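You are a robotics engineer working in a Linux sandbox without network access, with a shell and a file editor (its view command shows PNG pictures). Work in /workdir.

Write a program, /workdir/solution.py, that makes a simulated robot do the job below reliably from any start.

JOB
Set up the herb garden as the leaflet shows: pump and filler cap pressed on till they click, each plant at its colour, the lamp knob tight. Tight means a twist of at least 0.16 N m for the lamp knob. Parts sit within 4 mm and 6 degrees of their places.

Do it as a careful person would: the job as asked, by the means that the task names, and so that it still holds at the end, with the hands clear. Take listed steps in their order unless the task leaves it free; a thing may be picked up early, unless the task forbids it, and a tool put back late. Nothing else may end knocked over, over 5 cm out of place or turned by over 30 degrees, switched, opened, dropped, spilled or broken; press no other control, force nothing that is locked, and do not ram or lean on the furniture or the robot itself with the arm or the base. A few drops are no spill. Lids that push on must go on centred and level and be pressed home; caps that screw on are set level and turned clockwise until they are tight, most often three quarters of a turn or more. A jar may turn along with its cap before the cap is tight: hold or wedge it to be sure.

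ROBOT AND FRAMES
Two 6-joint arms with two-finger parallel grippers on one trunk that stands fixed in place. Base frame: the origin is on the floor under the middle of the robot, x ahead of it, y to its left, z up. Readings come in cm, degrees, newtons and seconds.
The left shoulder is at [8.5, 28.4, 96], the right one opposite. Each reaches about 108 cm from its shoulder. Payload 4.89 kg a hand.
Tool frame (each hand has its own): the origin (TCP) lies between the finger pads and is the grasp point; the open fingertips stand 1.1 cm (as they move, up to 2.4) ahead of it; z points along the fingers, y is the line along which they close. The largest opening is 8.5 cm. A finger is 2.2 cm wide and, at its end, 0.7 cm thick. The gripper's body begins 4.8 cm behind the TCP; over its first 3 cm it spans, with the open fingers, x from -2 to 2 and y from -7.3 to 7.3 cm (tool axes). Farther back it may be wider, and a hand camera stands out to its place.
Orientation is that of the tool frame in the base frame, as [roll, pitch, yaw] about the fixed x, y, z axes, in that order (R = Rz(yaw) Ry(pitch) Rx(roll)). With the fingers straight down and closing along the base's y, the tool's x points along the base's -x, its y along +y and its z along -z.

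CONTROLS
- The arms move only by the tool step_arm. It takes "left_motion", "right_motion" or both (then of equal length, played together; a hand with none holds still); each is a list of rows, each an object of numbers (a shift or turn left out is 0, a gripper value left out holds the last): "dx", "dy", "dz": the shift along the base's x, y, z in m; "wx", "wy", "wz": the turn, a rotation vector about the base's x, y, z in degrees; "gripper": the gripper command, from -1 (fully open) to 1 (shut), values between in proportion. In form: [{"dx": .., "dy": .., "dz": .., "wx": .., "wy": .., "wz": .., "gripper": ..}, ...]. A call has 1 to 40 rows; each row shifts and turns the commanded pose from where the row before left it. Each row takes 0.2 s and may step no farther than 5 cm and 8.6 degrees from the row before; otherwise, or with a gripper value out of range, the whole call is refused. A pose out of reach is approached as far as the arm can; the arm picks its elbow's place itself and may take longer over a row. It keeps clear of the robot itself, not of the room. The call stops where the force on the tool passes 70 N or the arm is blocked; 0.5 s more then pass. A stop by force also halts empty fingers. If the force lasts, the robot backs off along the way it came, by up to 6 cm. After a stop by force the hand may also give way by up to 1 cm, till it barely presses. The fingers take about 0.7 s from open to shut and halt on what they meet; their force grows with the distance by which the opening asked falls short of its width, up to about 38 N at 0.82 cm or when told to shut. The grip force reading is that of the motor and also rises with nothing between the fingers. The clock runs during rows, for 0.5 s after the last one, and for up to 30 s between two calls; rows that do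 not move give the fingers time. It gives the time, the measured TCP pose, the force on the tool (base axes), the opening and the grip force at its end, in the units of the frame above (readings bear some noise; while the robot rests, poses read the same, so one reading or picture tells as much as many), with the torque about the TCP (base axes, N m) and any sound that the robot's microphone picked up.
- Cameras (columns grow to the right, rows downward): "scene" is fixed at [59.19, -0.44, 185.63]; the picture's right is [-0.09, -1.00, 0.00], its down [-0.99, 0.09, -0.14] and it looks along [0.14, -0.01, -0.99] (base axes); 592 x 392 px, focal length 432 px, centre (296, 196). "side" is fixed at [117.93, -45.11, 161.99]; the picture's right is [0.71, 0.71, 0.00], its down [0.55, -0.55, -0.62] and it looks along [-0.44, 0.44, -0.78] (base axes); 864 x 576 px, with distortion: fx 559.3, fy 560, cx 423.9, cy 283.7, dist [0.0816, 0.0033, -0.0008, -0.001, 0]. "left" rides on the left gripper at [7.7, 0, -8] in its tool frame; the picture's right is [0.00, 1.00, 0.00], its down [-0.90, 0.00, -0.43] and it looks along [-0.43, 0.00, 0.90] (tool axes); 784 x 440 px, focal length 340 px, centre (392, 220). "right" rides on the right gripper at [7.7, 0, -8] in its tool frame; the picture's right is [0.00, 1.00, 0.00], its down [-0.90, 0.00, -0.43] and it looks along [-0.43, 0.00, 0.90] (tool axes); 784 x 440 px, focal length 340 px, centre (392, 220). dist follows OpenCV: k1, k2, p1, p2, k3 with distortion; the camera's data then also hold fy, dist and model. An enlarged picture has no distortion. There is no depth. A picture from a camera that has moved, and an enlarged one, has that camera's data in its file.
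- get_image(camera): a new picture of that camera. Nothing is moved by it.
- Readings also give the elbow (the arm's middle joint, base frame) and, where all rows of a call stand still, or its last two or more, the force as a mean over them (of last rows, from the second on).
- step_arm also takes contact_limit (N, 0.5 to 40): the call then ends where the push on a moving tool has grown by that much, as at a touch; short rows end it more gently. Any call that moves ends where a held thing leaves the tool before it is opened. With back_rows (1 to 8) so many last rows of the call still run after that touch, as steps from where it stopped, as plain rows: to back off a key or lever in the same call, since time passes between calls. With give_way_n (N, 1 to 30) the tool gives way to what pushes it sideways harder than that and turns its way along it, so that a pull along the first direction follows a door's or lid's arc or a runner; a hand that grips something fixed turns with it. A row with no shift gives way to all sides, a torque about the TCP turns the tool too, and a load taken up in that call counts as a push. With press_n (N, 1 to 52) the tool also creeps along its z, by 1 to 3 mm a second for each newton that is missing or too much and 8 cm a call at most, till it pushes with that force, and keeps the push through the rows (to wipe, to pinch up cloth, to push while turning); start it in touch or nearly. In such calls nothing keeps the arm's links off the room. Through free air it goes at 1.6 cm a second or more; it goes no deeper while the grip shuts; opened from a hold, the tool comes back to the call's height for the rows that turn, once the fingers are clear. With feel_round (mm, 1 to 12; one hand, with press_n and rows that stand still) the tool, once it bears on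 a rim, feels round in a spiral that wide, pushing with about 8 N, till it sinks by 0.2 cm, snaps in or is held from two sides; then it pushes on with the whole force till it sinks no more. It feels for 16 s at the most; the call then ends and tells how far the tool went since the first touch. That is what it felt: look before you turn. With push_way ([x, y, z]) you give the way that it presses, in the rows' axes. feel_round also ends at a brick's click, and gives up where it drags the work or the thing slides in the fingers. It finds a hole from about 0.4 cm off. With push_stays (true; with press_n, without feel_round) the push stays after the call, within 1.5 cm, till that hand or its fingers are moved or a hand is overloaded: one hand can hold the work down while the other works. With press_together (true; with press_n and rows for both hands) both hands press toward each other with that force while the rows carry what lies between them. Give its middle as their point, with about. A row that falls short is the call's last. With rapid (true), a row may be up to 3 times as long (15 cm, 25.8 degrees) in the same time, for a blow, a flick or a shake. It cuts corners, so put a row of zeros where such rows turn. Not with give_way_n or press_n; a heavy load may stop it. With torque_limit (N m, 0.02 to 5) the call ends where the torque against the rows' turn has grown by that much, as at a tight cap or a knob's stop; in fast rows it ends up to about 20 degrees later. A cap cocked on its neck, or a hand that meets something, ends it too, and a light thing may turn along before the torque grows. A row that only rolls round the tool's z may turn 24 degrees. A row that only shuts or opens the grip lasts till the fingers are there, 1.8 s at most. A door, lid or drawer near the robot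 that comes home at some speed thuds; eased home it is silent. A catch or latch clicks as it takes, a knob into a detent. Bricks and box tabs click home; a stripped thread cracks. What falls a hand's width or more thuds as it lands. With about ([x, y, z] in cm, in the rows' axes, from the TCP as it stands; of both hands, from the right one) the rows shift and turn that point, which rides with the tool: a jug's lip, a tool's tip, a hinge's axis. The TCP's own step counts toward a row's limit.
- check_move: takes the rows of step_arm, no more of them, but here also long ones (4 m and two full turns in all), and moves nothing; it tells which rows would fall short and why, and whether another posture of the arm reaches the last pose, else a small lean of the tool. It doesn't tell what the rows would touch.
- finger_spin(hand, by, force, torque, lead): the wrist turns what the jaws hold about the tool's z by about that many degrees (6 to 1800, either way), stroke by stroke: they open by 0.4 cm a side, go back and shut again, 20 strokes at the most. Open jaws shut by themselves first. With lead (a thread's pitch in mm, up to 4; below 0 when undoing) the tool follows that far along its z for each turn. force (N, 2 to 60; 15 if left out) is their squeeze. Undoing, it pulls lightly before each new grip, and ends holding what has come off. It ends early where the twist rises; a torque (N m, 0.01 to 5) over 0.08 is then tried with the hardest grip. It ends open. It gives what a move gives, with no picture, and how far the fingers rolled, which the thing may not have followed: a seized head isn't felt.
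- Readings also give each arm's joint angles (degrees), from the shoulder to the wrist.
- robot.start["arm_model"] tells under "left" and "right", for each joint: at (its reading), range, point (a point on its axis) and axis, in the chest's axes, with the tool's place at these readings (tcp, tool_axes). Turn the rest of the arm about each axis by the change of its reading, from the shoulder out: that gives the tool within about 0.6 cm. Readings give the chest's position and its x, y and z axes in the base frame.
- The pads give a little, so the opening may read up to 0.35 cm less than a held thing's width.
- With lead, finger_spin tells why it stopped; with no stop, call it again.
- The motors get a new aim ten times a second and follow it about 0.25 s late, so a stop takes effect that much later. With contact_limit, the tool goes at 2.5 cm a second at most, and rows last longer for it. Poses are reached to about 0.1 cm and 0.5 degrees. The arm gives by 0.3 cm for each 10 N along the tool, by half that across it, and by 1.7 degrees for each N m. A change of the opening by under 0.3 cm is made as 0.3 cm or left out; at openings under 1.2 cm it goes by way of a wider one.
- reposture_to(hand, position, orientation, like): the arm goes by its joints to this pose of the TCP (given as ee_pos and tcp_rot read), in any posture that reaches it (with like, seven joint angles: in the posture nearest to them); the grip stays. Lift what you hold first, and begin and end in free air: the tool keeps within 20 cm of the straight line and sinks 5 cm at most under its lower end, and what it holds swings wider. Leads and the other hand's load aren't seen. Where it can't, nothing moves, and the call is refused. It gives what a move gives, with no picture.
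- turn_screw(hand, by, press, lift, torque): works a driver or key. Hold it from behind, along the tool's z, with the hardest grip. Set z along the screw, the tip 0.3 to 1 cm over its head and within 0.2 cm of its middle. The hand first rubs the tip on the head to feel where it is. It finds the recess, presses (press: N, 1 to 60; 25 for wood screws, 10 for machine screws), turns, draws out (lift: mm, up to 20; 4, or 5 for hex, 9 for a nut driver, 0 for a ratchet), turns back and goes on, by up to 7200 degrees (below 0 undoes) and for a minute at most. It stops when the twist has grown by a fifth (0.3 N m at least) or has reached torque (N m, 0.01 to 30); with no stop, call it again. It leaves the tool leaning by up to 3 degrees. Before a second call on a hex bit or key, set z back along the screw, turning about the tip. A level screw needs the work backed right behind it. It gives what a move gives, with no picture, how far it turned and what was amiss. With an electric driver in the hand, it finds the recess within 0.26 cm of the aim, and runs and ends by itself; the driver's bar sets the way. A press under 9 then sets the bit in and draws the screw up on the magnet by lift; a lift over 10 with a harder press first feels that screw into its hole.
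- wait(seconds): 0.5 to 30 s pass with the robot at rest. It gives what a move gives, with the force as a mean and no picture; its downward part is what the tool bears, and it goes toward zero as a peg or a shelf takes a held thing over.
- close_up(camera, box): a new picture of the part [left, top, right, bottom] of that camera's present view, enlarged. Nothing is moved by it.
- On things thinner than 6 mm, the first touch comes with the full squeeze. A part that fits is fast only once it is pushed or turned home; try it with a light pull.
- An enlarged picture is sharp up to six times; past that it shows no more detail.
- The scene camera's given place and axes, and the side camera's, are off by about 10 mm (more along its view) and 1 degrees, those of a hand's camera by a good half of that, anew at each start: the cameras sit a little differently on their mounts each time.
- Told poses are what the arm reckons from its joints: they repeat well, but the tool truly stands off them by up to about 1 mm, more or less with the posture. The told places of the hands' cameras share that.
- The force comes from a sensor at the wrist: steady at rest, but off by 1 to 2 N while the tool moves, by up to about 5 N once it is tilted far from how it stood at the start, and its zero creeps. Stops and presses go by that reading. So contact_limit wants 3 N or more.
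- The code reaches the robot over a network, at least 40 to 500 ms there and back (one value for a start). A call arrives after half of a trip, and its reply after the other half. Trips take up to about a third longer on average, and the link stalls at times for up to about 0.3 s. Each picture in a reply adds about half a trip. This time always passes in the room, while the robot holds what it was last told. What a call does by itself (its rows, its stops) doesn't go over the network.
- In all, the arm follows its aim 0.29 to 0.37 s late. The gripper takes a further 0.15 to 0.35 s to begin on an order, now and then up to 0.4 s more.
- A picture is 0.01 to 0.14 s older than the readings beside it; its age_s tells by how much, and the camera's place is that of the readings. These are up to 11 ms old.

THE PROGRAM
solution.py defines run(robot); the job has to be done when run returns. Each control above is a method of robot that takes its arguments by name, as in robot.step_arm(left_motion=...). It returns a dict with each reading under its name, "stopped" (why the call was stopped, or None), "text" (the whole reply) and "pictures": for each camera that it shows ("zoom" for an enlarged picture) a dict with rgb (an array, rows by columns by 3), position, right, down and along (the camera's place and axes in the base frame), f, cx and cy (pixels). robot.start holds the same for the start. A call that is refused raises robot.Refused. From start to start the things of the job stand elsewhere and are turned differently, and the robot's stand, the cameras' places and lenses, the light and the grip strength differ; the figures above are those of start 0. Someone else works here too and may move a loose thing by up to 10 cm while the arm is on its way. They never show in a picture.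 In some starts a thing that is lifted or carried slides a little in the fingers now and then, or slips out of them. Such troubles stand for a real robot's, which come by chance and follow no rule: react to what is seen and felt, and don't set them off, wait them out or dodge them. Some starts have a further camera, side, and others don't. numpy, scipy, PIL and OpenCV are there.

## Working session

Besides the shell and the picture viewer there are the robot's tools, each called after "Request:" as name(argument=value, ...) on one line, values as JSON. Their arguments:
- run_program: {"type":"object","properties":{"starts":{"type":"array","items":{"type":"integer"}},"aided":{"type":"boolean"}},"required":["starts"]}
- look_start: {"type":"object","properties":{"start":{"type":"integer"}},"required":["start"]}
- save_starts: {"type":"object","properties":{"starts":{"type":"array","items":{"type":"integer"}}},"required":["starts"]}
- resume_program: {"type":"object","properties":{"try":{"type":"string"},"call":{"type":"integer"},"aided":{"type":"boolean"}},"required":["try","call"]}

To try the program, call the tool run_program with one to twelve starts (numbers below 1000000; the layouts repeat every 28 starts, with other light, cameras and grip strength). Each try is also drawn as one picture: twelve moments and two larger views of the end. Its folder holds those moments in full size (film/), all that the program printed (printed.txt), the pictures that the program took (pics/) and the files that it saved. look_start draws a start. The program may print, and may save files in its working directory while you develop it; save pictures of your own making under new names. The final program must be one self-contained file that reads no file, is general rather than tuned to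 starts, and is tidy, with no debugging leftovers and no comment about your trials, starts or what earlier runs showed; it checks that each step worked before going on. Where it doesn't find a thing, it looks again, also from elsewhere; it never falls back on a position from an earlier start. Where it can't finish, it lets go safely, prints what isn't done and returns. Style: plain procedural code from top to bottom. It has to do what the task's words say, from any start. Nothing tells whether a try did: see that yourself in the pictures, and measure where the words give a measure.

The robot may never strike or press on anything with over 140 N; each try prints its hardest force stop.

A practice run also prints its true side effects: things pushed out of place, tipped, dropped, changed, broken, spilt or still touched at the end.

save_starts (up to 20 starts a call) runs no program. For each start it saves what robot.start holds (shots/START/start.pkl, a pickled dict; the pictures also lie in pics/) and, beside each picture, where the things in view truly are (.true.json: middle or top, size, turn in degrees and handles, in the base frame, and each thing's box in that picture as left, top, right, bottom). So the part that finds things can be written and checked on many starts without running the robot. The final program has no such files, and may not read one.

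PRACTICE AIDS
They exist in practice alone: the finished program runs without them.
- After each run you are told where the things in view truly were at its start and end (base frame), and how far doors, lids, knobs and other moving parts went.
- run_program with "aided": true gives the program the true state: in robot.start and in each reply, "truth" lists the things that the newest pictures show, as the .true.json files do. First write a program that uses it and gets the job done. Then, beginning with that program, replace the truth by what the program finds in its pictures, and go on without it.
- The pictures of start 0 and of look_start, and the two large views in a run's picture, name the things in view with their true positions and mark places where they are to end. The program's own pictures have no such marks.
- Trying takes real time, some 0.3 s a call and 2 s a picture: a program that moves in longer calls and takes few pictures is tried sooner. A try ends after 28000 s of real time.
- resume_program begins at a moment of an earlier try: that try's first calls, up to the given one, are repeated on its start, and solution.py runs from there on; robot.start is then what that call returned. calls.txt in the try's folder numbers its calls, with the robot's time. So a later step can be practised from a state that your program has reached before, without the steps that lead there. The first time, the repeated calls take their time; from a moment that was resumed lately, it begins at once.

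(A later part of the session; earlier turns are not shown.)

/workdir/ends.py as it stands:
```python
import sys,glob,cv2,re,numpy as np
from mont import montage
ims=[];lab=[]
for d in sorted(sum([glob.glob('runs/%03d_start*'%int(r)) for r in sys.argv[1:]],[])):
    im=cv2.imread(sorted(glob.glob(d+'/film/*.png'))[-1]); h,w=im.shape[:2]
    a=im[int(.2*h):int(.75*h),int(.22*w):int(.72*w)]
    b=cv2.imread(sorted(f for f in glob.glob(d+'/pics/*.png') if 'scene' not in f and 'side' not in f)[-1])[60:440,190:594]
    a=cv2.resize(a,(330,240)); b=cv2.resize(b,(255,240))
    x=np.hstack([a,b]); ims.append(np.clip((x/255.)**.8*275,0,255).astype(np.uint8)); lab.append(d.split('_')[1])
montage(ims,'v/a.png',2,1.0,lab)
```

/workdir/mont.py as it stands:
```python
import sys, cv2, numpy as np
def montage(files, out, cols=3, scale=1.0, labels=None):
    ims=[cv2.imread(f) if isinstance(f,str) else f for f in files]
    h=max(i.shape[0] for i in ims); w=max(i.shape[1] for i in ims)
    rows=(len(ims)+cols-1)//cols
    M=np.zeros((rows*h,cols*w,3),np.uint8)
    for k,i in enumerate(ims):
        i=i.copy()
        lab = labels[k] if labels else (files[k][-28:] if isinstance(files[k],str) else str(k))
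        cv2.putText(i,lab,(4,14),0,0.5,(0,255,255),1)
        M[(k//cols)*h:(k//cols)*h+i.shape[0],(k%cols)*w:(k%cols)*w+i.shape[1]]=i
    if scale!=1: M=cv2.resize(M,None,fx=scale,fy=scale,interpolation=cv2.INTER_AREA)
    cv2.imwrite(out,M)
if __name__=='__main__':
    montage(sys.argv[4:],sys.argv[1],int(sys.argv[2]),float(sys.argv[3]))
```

View /workdir/v/a.png

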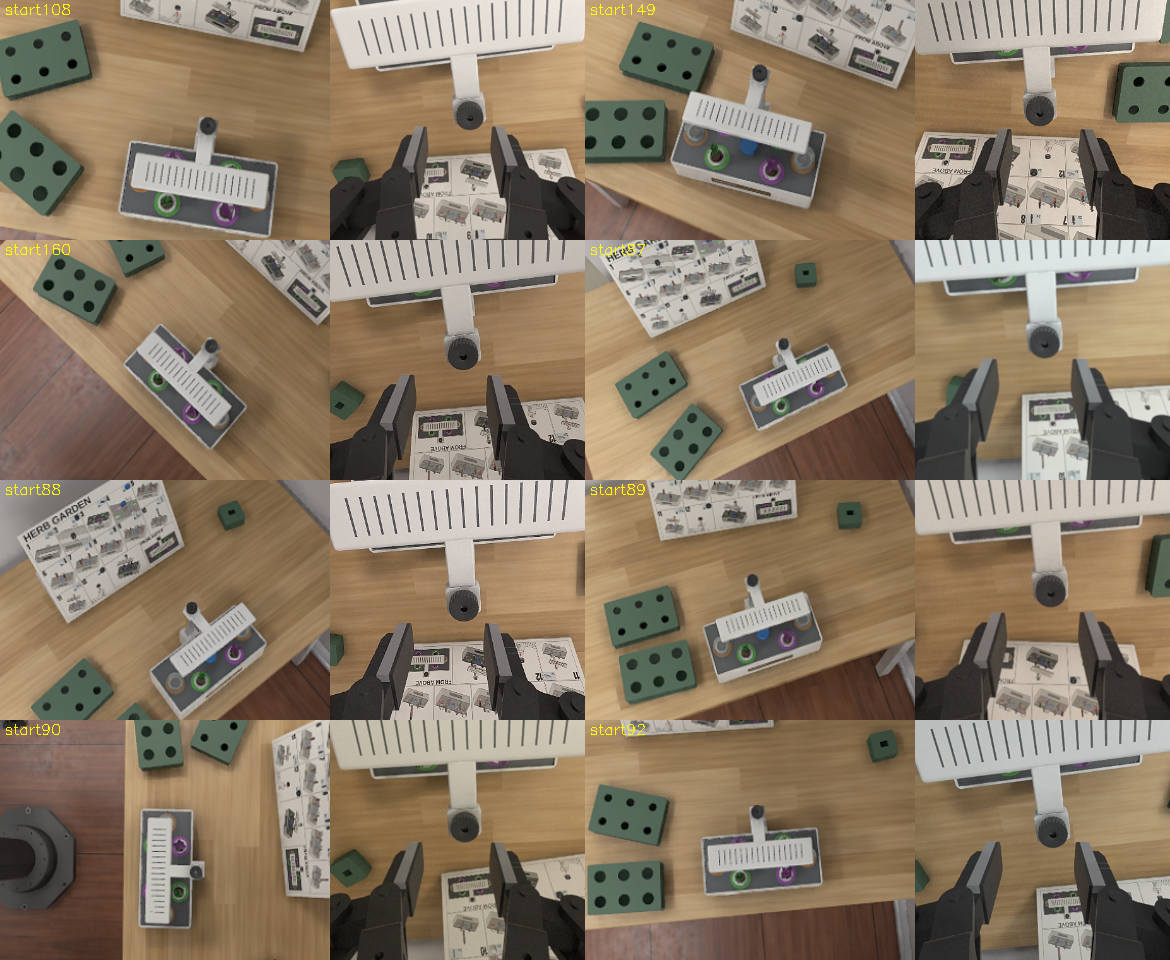

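Request:
run_program(starts=[84,85,114,91,94,95,124,97,98,99])

```text
start 84: the program ran to its end; ended at 1068 s after 354 calls; force stops 0; side effects: none; picture: runs/054_start84/film.png
truly, at the start (base frame, cm): garden tank middle [89.2, 4.0, 78.1], turned -85.0 degrees; planting deck middle [69.6, 4.8, 75.1], turned -88.0 degrees; grow basket middle [71.7, 41.4, 76.9], turned -116.0 degrees; purple basil seedling middle [95.5, 42.8, 78.8], turned -73.0 degrees; grow basket middle [69.0, 35.8, 76.9], turned -116.0 degrees; purple basil seedling middle [93.1, 29.1, 78.8], turned -23.0 degrees; grow basket middle [66.3, 30.2, 76.9], turned -116.0 degrees; rosemary seedling middle [99.1, 30.9, 79.9], turned 27.0 degrees; grow basket middle [77.3, 38.7, 76.9], turned -116.0 degrees; rosemary seedling middle [91.3, 35.1, 79.9], turned 77.0 degrees; grow basket middle [74.6, 33.1, 76.9], turned -116.0 degrees; seed plug middle [89.6, 41.0, 77.2], turned 127.0 degrees; grow basket middle [71.9, 27.5, 76.9], turned -116.0 degrees; seed plug middle [97.3, 36.8, 77.2], turned 177.0 degrees; clear dome middle [90.4, -17.7, 75.8], turned -64.0 degrees; clear dome middle [98.4, -26.5, 75.8], turned -104.0 degrees
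truly, at the end (base frame, cm): garden tank middle [74.0, 0.0, 78.1], turned -89.0 degrees; planting deck middle [72.4, 0.1, 82.5], turned -89.0 degrees; grow basket middle [68.7, 5.8, 80.5], turned -119.0 degrees; purple basil seedling middle [75.9, 6.0, 82.8], turned -3.0 degrees; grow basket middle [69.0, -5.8, 80.5], turned -132.0 degrees; purple basil seedling middle [68.9, -5.8, 82.8], turned -45.0 degrees; grow basket middle [72.7, -11.4, 80.5], turned -44.0 degrees; rosemary seedling middle [76.0, -5.7, 83.9], turned 41.0 degrees; grow basket middle [72.2, 11.6, 80.5], turned -29.0 degrees; rosemary seedling middle [68.7, 5.8, 83.9], turned 91.0 degrees; grow basket middle [76.0, 6.0, 80.5], turned -139.0 degrees; seed plug middle [72.7, -11.4, 81.2], turned 126.0 degrees; grow basket middle [76.1, -5.7, 80.5], turned -149.0 degrees; seed plug middle [72.2, 11.6, 81.2], turned 176.0 degrees; clear dome middle [72.2, 11.6, 83.8], turned -64.0 degrees; clear dome middle [72.7, -11.4, 83.8], turned -103.0 degrees
The herb garden is set up.

start 85: the program ran to its end; ended at 1176 s after 356 calls; force stops 0; side effects: none; picture: runs/054_start85/film.png
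truly, at the start (base frame, cm): garden tank middle [90.7, 2.9, 78.1], turned -79.0 degrees; planting deck middle [68.5, 8.5, 75.1], turned -90.0 degrees; grow basket middle [73.8, 45.3, 76.9], turned -105.0 degrees; purple basil seedling middle [95.9, 38.6, 78.8], turned -93.0 degrees; grow basket middle [72.1, 39.3, 76.9], turned -105.0 degrees; purple basil seedling middle [89.0, 26.6, 78.8], turned -43.0 degrees; grow basket middle [70.5, 33.4, 76.9], turned -105.0 degrees; rosemary seedling middle [95.2, 26.2, 79.9], turned 7.0 degrees; grow basket middle [79.7, 43.7, 76.9], turned -105.0 degrees; rosemary seedling middle [89.3, 32.7, 79.9], turned 57.0 degrees; grow basket middle [78.1, 37.7, 76.9], turned -105.0 degrees; seed plug middle [89.7, 38.9, 77.2], turned 107.0 degrees; grow basket middle [76.5, 31.7, 76.9], turned -105.0 degrees; seed plug middle [95.5, 32.4, 77.2], turned 157.0 degrees; clear dome middle [93.9, -18.1, 75.8], turned -93.0 degrees; clear dome middle [91.0, -25.9, 75.8], turned -119.0 degrees
truly, at the end (base frame, cm): garden tank middle [74.4, -1.1, 78.1], turned -90.0 degrees; planting deck middle [72.8, -1.0, 82.5], turned -90.0 degrees; grow basket middle [69.1, 4.8, 80.5], turned -105.0 degrees; purple basil seedling middle [76.4, 4.6, 82.8], turned -15.0 degrees; grow basket middle [69.3, -6.9, 80.5], turned -136.0 degrees; purple basil seedling middle [69.2, -6.9, 82.8], turned -30.0 degrees; grow basket middle [72.8, -12.5, 80.5], turned -45.0 degrees; rosemary seedling middle [76.4, -6.9, 83.9], turned 10.0 degrees; grow basket middle [72.8, 10.5, 80.5], turned 162.0 degrees; rosemary seedling middle [69.0, 4.8, 83.9], turned 38.0 degrees; grow basket middle [76.4, 4.7, 80.5], turned -135.0 degrees; seed plug middle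 [72.8, -12.4, 81.2], turned 110.0 degrees; grow basket middle [76.4, -6.9, 80.5], turned -149.0 degrees; seed plug middle [72.7, 10.4, 81.2], turned 146.0 degrees; clear dome middle [72.9, 10.5, 83.8], turned -97.0 degrees; clear dome middle [72.9, -12.5, 83.8], turned -114.0 degrees
The herb garden is set up.

start 114: the program ran to its end; ended at 1072 s after 353 calls; force stops 0; side effects: none; picture: runs/054_start114/film.png
truly, at the start (base frame, cm): garden tank middle [91.6, 5.2, 78.1], turned -92.0 degrees; planting deck middle [68.8, 3.2, 75.1], turned -88.0 degrees; grow basket middle [70.3, 45.0, 76.9], turned -88.0 degrees; purple basil seedling middle [93.0, 42.9, 78.8], turned -83.0 degrees; grow basket middle [70.5, 38.8, 76.9], turned -88.0 degrees; purple basil seedling middle [88.2, 29.9, 78.8], turned -33.0 degrees; grow basket middle [70.8, 32.6, 76.9], turned -88.0 degrees; rosemary seedling middle [94.4, 30.6, 79.9], turned 17.0 degrees; grow basket middle [76.4, 45.2, 76.9], turned -88.0 degrees; rosemary seedling middle [87.5, 36.1, 79.9], turned 67.0 degrees; grow basket middle [76.7, 39.1, 76.9], turned -88.0 degrees; seed plug middle [86.8, 42.2, 77.2], turned 117.0 degrees; grow basket middle [77.0, 32.9, 76.9], turned -88.0 degrees; seed plug middle [93.7, 36.8, 77.2], turned 167.0 degrees; clear dome middle [93.7, -18.9, 75.8], turned -106.0 degrees; clear dome middle [91.8, -29.5, 75.8], turned -91.0 degrees
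truly, at the end (base frame, cm): garden tank middle [72.4, 2.6, 78.1], turned -90.0 degrees; planting deck middle [70.6, 2.6, 82.5], turned -90.0 degrees; grow basket middle [67.1, 8.3, 80.5], turned -90.0 degrees; purple basil seedling middle [74.3, 8.4, 82.8], turned -4.0 degrees; grow basket middle [67.0, -3.1, 80.5], turned -41.0 degrees; purple basil seedling middle [67.0, -3.2, 82.8], turned -21.0 degrees; grow basket middle [70.6, -8.9, 80.5], turned -135.0 degrees; rosemary seedling middle [74.2, -3.3, 83.9], turned 10.0 degrees; grow basket middle [70.7, 14.0, 80.5], turned 0.0 degrees; rosemary seedling middle [67.1, 8.3, 83.9], turned 60.0 degrees; grow basket middle [74.2, 8.4, 80.5], turned -44.0 degrees; seed plug middle [70.6, -8.9, 81.2], turned 109.0 degrees; grow basket middle [74.2, -3.3, 80.5], turned -30.0 degrees; seed plug middle [70.7, 14.1, 81.2], turned 146.0 degrees; clear dome middle [70.6, -8.9, 83.8], turned -105.0 degrees; clear dome middle [70.7, 14.1, 83.8], turned -91.0 degrees
The herb garden is set up.

start 91: the program ran to its end; ended at 1043 s after 356 calls; force stops 0; side effects: none; picture: runs/054_start91/film.png
truly, at the start (base frame, cm): garden tank middle [90.9, 3.1, 78.1], turned -80.0 degrees; planting deck middle [69.7, 1.3, 75.1], turned -94.0 degrees; grow basket middle [65.8, 41.6, 76.9], turned -84.0 degrees; purple basil seedling middle [89.3, 39.4, 78.8], turned -73.0 degrees; grow basket middle [66.5, 35.4, 76.9], turned -84.0 degrees; purple basil seedling middle [87.0, 25.7, 78.8], turned -23.0 degrees; grow basket middle [67.1, 29.2, 76.9], turned -84.0 degrees; rosemary seedling middle [92.9, 27.6, 79.9], turned 27.0 degrees; grow basket middle [72.0, 42.2, 76.9], turned -84.0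 degrees; rosemary seedling middle [85.2, 31.7, 79.9], turned 77.0 degrees; grow basket middle [72.7, 36.1, 76.9], turned -84.0 degrees; seed plug middle [83.3, 37.6, 77.2], turned 127.0 degrees; grow basket middle [73.3, 29.9, 76.9], turned -84.0 degrees; seed plug middle [91.1, 33.5, 77.2], turned 177.0 degrees; clear dome middle [94.3, -18.9, 75.8], turned -77.0 degrees; clear dome middle [93.2, -29.3, 75.8], turned -91.0 degrees
truly, at the end (base frame, cm): garden tank middle [73.3, 1.2, 78.1], turned -90.0 degrees; planting deck middle [71.6, 1.1, 82.5], turned -90.0 degrees; grow basket middle [68.0, 6.9, 80.5], turned -90.0 degrees; purple basil seedling middle [75.1, 7.0, 82.8], turned -4.0 degrees; grow basket middle [68.1, -4.7, 80.5], turned -48.0 degrees; purple basil seedling middle [68.1, -4.7, 82.8], turned -28.0 degrees; grow basket middle [71.7, -10.5, 80.5], turned -136.0 degrees; rosemary seedling middle [75.2, -4.7, 83.9], turned 40.0 degrees; grow basket middle [71.6, 12.6, 80.5], turned 0.0 degrees; rosemary seedling middle [67.9, 6.8, 83.9], turned 90.0 degrees; grow basket middle [75.2, 6.9, 80.5], turned -44.0 degrees; seed plug middle [71.6, -10.4, 81.2], turned 125.0 degrees; grow basket middle [75.3, -4.6, 80.5], turned -30.0 degrees; seed plug middle [71.6, 12.6, 81.2], turned 176.0 degrees; clear dome middle [71.7, -10.5, 83.8], turned -75.0 degrees; clear dome middle [71.6, 12.5, 83.8], turned -95.0 degrees
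The herb garden is set up.

start 94: the program ran to its end; ended at 1058 s after 354 calls; force stops 0; side effects: none; picture: runs/054_start94/film.png
truly, at the start (base frame, cm): garden tank middle [90.0, 1.7, 78.1], turned -93.0 degrees; planting deck middle [72.0, 5.1, 75.1], turned -91.0 degrees; grow basket middle [69.9, 41.1, 76.9], turned -91.0 degrees; purple basil seedling middle [92.0, 38.6, 78.8], turned -88.0 degrees; grow basket middle [69.8, 34.9, 76.9], turned -91.0 degrees; purple basil seedling middle [86.3, 26.0, 78.8], turned -38.0 degrees; grow basket middle [69.7, 28.7, 76.9], turned -91.0 degrees; rosemary seedling middle [92.5, 26.2, 79.9], turned 12.0 degrees; grow basket middle [76.1, 41.0, 76.9], turned -91.0 degrees; rosemary seedling middle [86.0, 32.2, 79.9], turned 62.0 degrees; grow basket middle [76.0, 34.8, 76.9], turned -91.0 degrees; seed plug middle [85.8, 38.4, 77.2], turned 112.0 degrees; grow basket middle [75.9, 28.6, 76.9], turned -91.0 degrees; seed plug middle [92.2, 32.4, 77.2], turned 162.0 degrees; clear dome middle [99.7, -17.9, 75.8], turned -78.0 degrees; clear dome middle [100.3, -25.8, 75.8], turned -69.0 degrees
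truly, at the end (base frame, cm): garden tank middle [74.7, -1.0, 78.1], turned -90.0 degrees; planting deck middle [73.0, -1.0, 82.5], turned -90.0 degrees; grow basket middle [69.4, 4.7, 80.5], turned -90.0 degrees; purple basil seedling middle [76.6, 4.8, 82.8], turned 5.0 degrees; grow basket middle [69.5, -6.8, 80.5], turned -133.0 degrees; purple basil seedling middle [69.6, -6.8, 82.8], turned -48.0 degrees; grow basket middle [73.1, -12.5, 80.5], turned -45.0 degrees; rosemary seedling middle [76.5, -6.8, 83.9], turned 11.0 degrees; grow basket middle [72.9, 10.5, 80.5], turned -179.0 degrees; rosemary seedling middle [69.3, 4.7, 83.9], turned 60.0 degrees; grow basket middle [76.6, 4.8, 80.5], turned -135.0 degrees; seed plug middle [73.2, -12.5, 81.2], turned 109.0 degrees; grow basket middle [76.6, -6.8, 80.5], turned -149.0 degrees; seed plug middle [72.9, 10.5, 81.2], turned 161.0 degrees; clear dome middle [73.0, -12.4, 83.8], turned -90.0 degrees; clear dome middle [72.9, 10.5, 83.8], turned -70.0 degrees
The herb garden is set up.

start 95: the program ran to its end; ended at 1075 s after 354 calls; force stops 0; side effects: none; picture: runs/054_start95/film.png
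truly, at the start (base frame, cm): garden tank middle [87.8, 1.8, 78.1], turned -88.0 degrees; planting deck middle [68.5, 2.2, 75.1], turned -91.0 degrees; grow basket middle [74.3, 40.8, 76.9], turned -113.0 degrees; purple basil seedling middle [96.4, 41.8, 78.8], turned -70.0 degrees; grow basket middle [72.0, 35.1, 76.9], turned -113.0 degrees; purple basil seedling middle [94.9, 28.1, 78.8], turned -20.0 degrees; grow basket middle [69.6, 29.3, 76.9], turned -113.0 degrees; rosemary seedling middle [100.7, 30.2, 79.9], turned 30.0 degrees; grow basket middle [80.1, 38.4, 76.9], turned -113.0 degrees; rosemary seedling middle [92.8, 33.9, 79.9], turned 80.0 degrees; grow basket middle [77.7, 32.7, 76.9], turned -113.0 degrees; seed plug middle [90.6, 39.7, 77.2], turned 130.0 degrees; grow basket middle [75.3, 27.0, 76.9], turned -113.0 degrees; seed plug middle [98.6, 36.0, 77.2], turned -180.0 degrees; clear dome middle [93.4, -17.8, 75.8], turned -96.0 degrees; clear dome middle [90.7, -24.9, 75.8], turned -112.0 degrees
truly, at the end (base frame, cm): garden tank middle [72.0, 2.5, 78.1], turned -89.0 degrees; planting deck middle [70.3, 2.6, 82.5], turned -89.0 degrees; grow basket middle [66.7, 8.4, 80.5], turned -98.0 degrees; purple basil seedling middle [73.8, 8.4, 82.8], turned 1.0 degrees; grow basket middle [66.8, -3.3, 80.5], turned -132.0 degrees; purple basil seedling middle [66.7, -3.3, 82.8], turned -45.0 degrees; grow basket middle [70.5, -8.9, 80.5], turned -44.0 degrees; rosemary seedling middle [73.9, -3.1, 83.9], turned 43.0 degrees; grow basket middle [70.2, 14.1, 80.5], turned 172.0 degrees; rosemary seedling middle [66.6, 8.4, 83.9], turned 68.0 degrees; grow basket middle [73.9, 8.4, 80.5], turned -136.0 degrees; seed plug middle [70.5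, -8.9, 81.2], turned 126.0 degrees; grow basket middle [73.9, -3.2, 80.5], turned -141.0 degrees; seed plug middle [70.1, 14.1, 81.2], turned 175.0 degrees; clear dome middle [70.5, -8.9, 83.8], turned -110.0 degrees; clear dome middle [70.1, 14.1, 83.8], turned -111.0 degrees
The herb garden is set up.

start 124: the program ran to its end; ended at 1054 s after 352 calls; force stops 0; side effects: none; picture: runs/054_start124/film.png
truly, at the start (base frame, cm): garden tank middle [91.9, 3.5, 78.1], turned -94.0 degrees; planting deck middle [70.5, 6.7, 75.1], turned -93.0 degrees; grow basket middle [70.5, 45.2, 76.9], turned -81.0 degrees; purple basil seedling middle [93.9, 44.0, 78.8], turned -77.0 degrees; grow basket middle [71.5, 39.1, 76.9], turned -81.0 degrees; purple basil seedling middle [90.7, 30.5, 78.8], turned -27.0 degrees; grow basket middle [72.5, 32.9, 76.9], turned -81.0 degrees; rosemary seedling middle [96.7, 31.9, 79.9], turned 23.0 degrees; grow basket middle [76.6, 46.2, 76.9], turned -81.0 degrees; rosemary seedling middle [89.3, 36.5, 79.9], turned 73.0 degrees; grow basket middle [77.6, 40.0, 76.9], turned -81.0 degrees; seed plug middle [87.9, 42.6, 77.2], turned 123.0 degrees; grow basket middle [78.6, 33.9, 76.9], turned -81.0 degrees; seed plug middle [95.3, 37.9, 77.2], turned 173.0 degrees; clear dome middle [97.2, -18.8, 75.8], turned -72.0 degrees; clear dome middle [92.2, -26.2, 75.8], turned -90.0 degrees
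truly, at the end (base frame, cm): garden tank middle [73.4, 0.9, 78.1], turned -90.0 degrees; planting deck middle [71.7, 0.9, 82.5], turned -90.0 degrees; grow basket middle [68.2, 6.8, 80.5], turned -74.0 degrees; purple basil seedling middle [75.4, 6.7, 82.8], turned -1.0 degrees; grow basket middle [68.1, -4.9, 80.5], turned -44.0 degrees; purple basil seedling middle [68.1, -4.9, 82.8], turned -48.0 degrees; grow basket middle [71.7, -10.6, 80.5], turned -136.0 degrees; rosemary seedling middle [75.3, -4.8, 83.9], turned 40.0 degrees; grow basket middle [71.7, 12.4, 80.5], turned -164.0 degrees; rosemary seedling middle [68.0, 6.8, 83.9], turned 90.0 degrees; grow basket middle [75.5, 6.7, 80.5], turned -44.0 degrees; seed plug middle [71.7, -10.5, 81.2], turned 125.0 degrees; grow basket middle [75.3, -4.8, 80.5], turned -31.0 degrees; seed plug middle [71.8, 12.4, 81.2], turned 175.0 degrees; clear dome middle [71.8, 12.4, 83.8], turned -73.0 degrees; clear dome middle [71.7, -10.6, 83.8], turned -45.0 degrees
The herb garden is set up.

start 97: the program ran to its end; ended at 1062 s after 364 calls; force stops 0; side effects: none; picture: runs/054_start97/film.png
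truly, at the start (base frame, cm): garden tank middle [90.9, 3.5, 78.1], turned -90.0 degrees; planting deck middle [68.5, 5.2, 75.1], turned -90.0 degrees; grow basket middle [70.3, 40.5, 76.9], turned -100.0 degrees; purple basil seedling middle [92.6, 40.6, 78.8], turned -79.0 degrees; grow basket middle [69.2, 34.4, 76.9], turned -100.0 degrees; purple basil seedling middle [88.8, 27.3, 78.8], turned -29.0 degrees; grow basket middle [68.1, 28.3, 76.9], turned -100.0 degrees; rosemary seedling middle [94.9, 28.4, 79.9], turned 21.0 degrees; grow basket middle [76.4, 39.4, 76.9], turned -100.0 degrees; rosemary seedling middle [87.7, 33.4, 79.9], turned 71.0 degrees; grow basket middle [75.3, 33.3, 76.9], turned -100.0 degrees; seed plug middle [86.6, 39.5, 77.2], turned 121.0 degrees; grow basket middle [74.2, 27.2, 76.9], turned -100.0 degrees; seed plug middle [93.8, 34.5, 77.2], turned 171.0 degrees; clear dome middle [93.5, -17.0, 75.8], turned -118.0 degrees; clear dome middle [94.3, -28.2, 75.8], turned -72.0 degrees
truly, at the end (base frame, cm): garden tank middle [72.5, 2.4, 78.1], turned -90.0 degrees; planting deck middle [70.7, 2.3, 82.5], turned -90.0 degrees; grow basket middle [67.1, 8.2, 80.5], turned -108.0 degrees; purple basil seedling middle [74.3, 8.2, 82.8], turned 0.0 degrees; grow basket middle [67.2, -3.5, 80.5], turned -132.0 degrees; purple basil seedling middle [67.2, -3.5, 82.8], turned -45.0 degrees; grow basket middle [70.6, -9.2, 80.5], turned -46.0 degrees; rosemary seedling middle [74.4, -3.6, 83.9], turned 43.0 degrees; grow basket middle [70.8, 13.9, 80.5], turned -16.0 degrees; rosemary seedling middle [67.1, 8.1, 83.9], turned 76.0 degrees; grow basket middle [74.4, 8.2, 80.5], turned -136.0 degrees; seed plug middle [70.6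, -9.1, 81.2], turned 125.0 degrees; grow basket middle [74.3, -3.5, 80.5], turned -150.0 degrees; seed plug middle [70.9, 13.9, 81.2], turned 174.0 degrees; clear dome middle [70.7, -9.1, 83.8], turned -119.0 degrees; clear dome middle [70.9, 13.9, 83.8], turned -73.0 degrees
deck: the fingers did not close on the deck
The herb garden is set up.

start 98: the program ran to its end; ended at 1061 s after 356 calls; force stops 0; side effects: none; picture: runs/054_start98/film.png
truly, at the start (base frame, cm): garden tank middle [87.7, 5.5, 78.1], turned -89.0 degrees; planting deck middle [68.7, 5.8, 75.1], turned -90.0 degrees; grow basket middle [69.8, 39.4, 76.9], turned -92.0 degrees; purple basil seedling middle [96.4, 41.1, 78.8], turned -117.0 degrees; grow basket middle [69.6, 33.2, 76.9], turned -92.0 degrees; purple basil seedling middle [85.2, 32.9, 78.8], turned -67.0 degrees; grow basket middle [69.3, 27.0, 76.9], turned -92.0 degrees; rosemary seedling middle [90.7, 30.1, 79.9], turned -17.0 degrees; grow basket middle [76.0, 39.2, 76.9], turned -92.0 degrees; rosemary seedling middle [88.0, 38.5, 79.9], turned 33.0 degrees; grow basket middle [75.8, 33.0, 76.9], turned -92.0 degrees; seed plug middle [90.9, 44.0, 77.2], turned 83.0 degrees; grow basket middle [75.5, 26.8, 76.9], turned -92.0 degrees; seed plug middle [93.6, 35.6, 77.2], turned 133.0 degrees; clear dome middle [102.6, -18.0, 75.8], turned -87.0 degrees; clear dome middle [93.7, -20.5, 75.8], turned -82.0 degrees
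truly, at the end (base frame, cm): garden tank middle [71.7, 3.6, 78.1], turned -90.0 degrees; planting deck middle [70.1, 3.6, 82.5], turned -90.0 degrees; grow basket middle [66.4, 9.4, 80.5], turned -90.0 degrees; purple basil seedling middle [73.8, 9.3, 82.8], turned -179.0 degrees; grow basket middle [66.6, -2.2, 80.5], turned -136.0 degrees; purple basil seedling middle [66.6, -2.2, 82.8], turned -26.0 degrees; grow basket middle [70.1, -7.8, 80.5], turned -45.0 degrees; rosemary seedling middle [73.7, -2.2, 83.9], turned -20.0 degrees; grow basket middle [70.1, 15.1, 80.5], turned 180.0 degrees; rosemary seedling middle [66.3, 9.4, 83.9], turned 30.0 degrees; grow basket middle [73.7, 9.3, 80.5], turned -133.0 degrees; seed plug middle [70.0, -7.9, 81.2], turned 80.0 degrees; grow basket middle [73.7, -2.1, 80.5], turned -149.0 degrees; seed plug middle [70.1, 15.2, 81.2], turned 115.0 degrees; clear dome middle [70.0, 15.2, 83.8], turned -132.0 degrees; clear dome middle [70.1, -7.9, 83.8], turned -81.0 degrees
The herb garden is set up.

start 99: the program ran to its end; ended at 1067 s after 366 calls; force stops 0; side effects: none; picture: runs/054_start99/film.png
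truly, at the start (base frame, cm): garden tank middle [91.8, 2.2, 78.1], turned -93.0 degrees; planting deck middle [71.4, 8.4, 75.1], turned -102.0 degrees; grow basket middle [71.9, 42.4, 76.9], turned -89.0 degrees; purple basil seedling middle [94.9, 42.0, 78.8], turned -97.0 degrees; grow basket middle [72.0, 36.2, 76.9], turned -89.0 degrees; purple basil seedling middle [87.3, 30.4, 78.8], turned -47.0 degrees; grow basket middle [72.1, 30.0, 76.9], turned -89.0 degrees; rosemary seedling middle [93.5, 29.7, 79.9], turned 3.0 degrees; grow basket middle [78.1, 42.5, 76.9], turned -89.0 degrees; rosemary seedling middle [88.1, 36.6, 79.9], turned 53.0 degrees; grow basket middle [78.2, 36.3, 76.9], turned -89.0 degrees; seed plug middle [88.8, 42.7, 77.2], turned 103.0 degrees; grow basket middle [78.3, 30.1, 76.9], turned -89.0 degrees; seed plug middle [94.2, 35.9, 77.2], turned 153.0 degrees; clear dome middle [101.6, -18.0, 75.8], turned -123.0 degrees; clear dome middle [91.7, -25.3, 75.8], turned -116.0 degrees
truly, at the end (base frame, cm): garden tank middle [70.2, 5.1, 78.1], turned -90.0 degrees; planting deck middle [68.5, 5.2, 82.5], turned -90.0 degrees; grow basket middle [65.0, 10.9, 80.5], turned -91.0 degrees; purple basil seedling middle [72.1, 10.9, 82.8], turned -12.0 degrees; grow basket middle [64.9, -0.6, 80.5], turned -47.0 degrees; purple basil seedling middle [65.0, -0.7, 82.8], turned -48.0 degrees; grow basket middle [68.5, -6.4, 80.5], turned -135.0 degrees; rosemary seedling middle [72.1, -0.7, 83.9], turned 10.0 degrees; grow basket middle [68.5, 16.6, 80.5], turned -3.0 degrees; rosemary seedling middle [64.9, 10.9, 83.9], turned 60.0 degrees; grow basket middle [72.2, 11.0, 80.5], turned -48.0 degrees; seed plug middle [68.5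, -6.4, 81.2], turned 110.0 degrees; grow basket middle [72.0, -0.7, 80.5], turned -31.0 degrees; seed plug middle [68.5, 16.7, 81.2], turned 144.0 degrees; clear dome middle [68.5, 16.6, 83.8], turned 177.0 degrees; clear dome middle [68.4, -6.4, 83.8], turned -116.0 degrees
knob: the fingers did not close on the knob
The herb garden is set up.
```

```bash
cd /workdir && cmp solution.py final_v6.py && echo same && python3 ends.py 54 && ls v/ | head
```

```text
same
a.png
b.png
c.png
```

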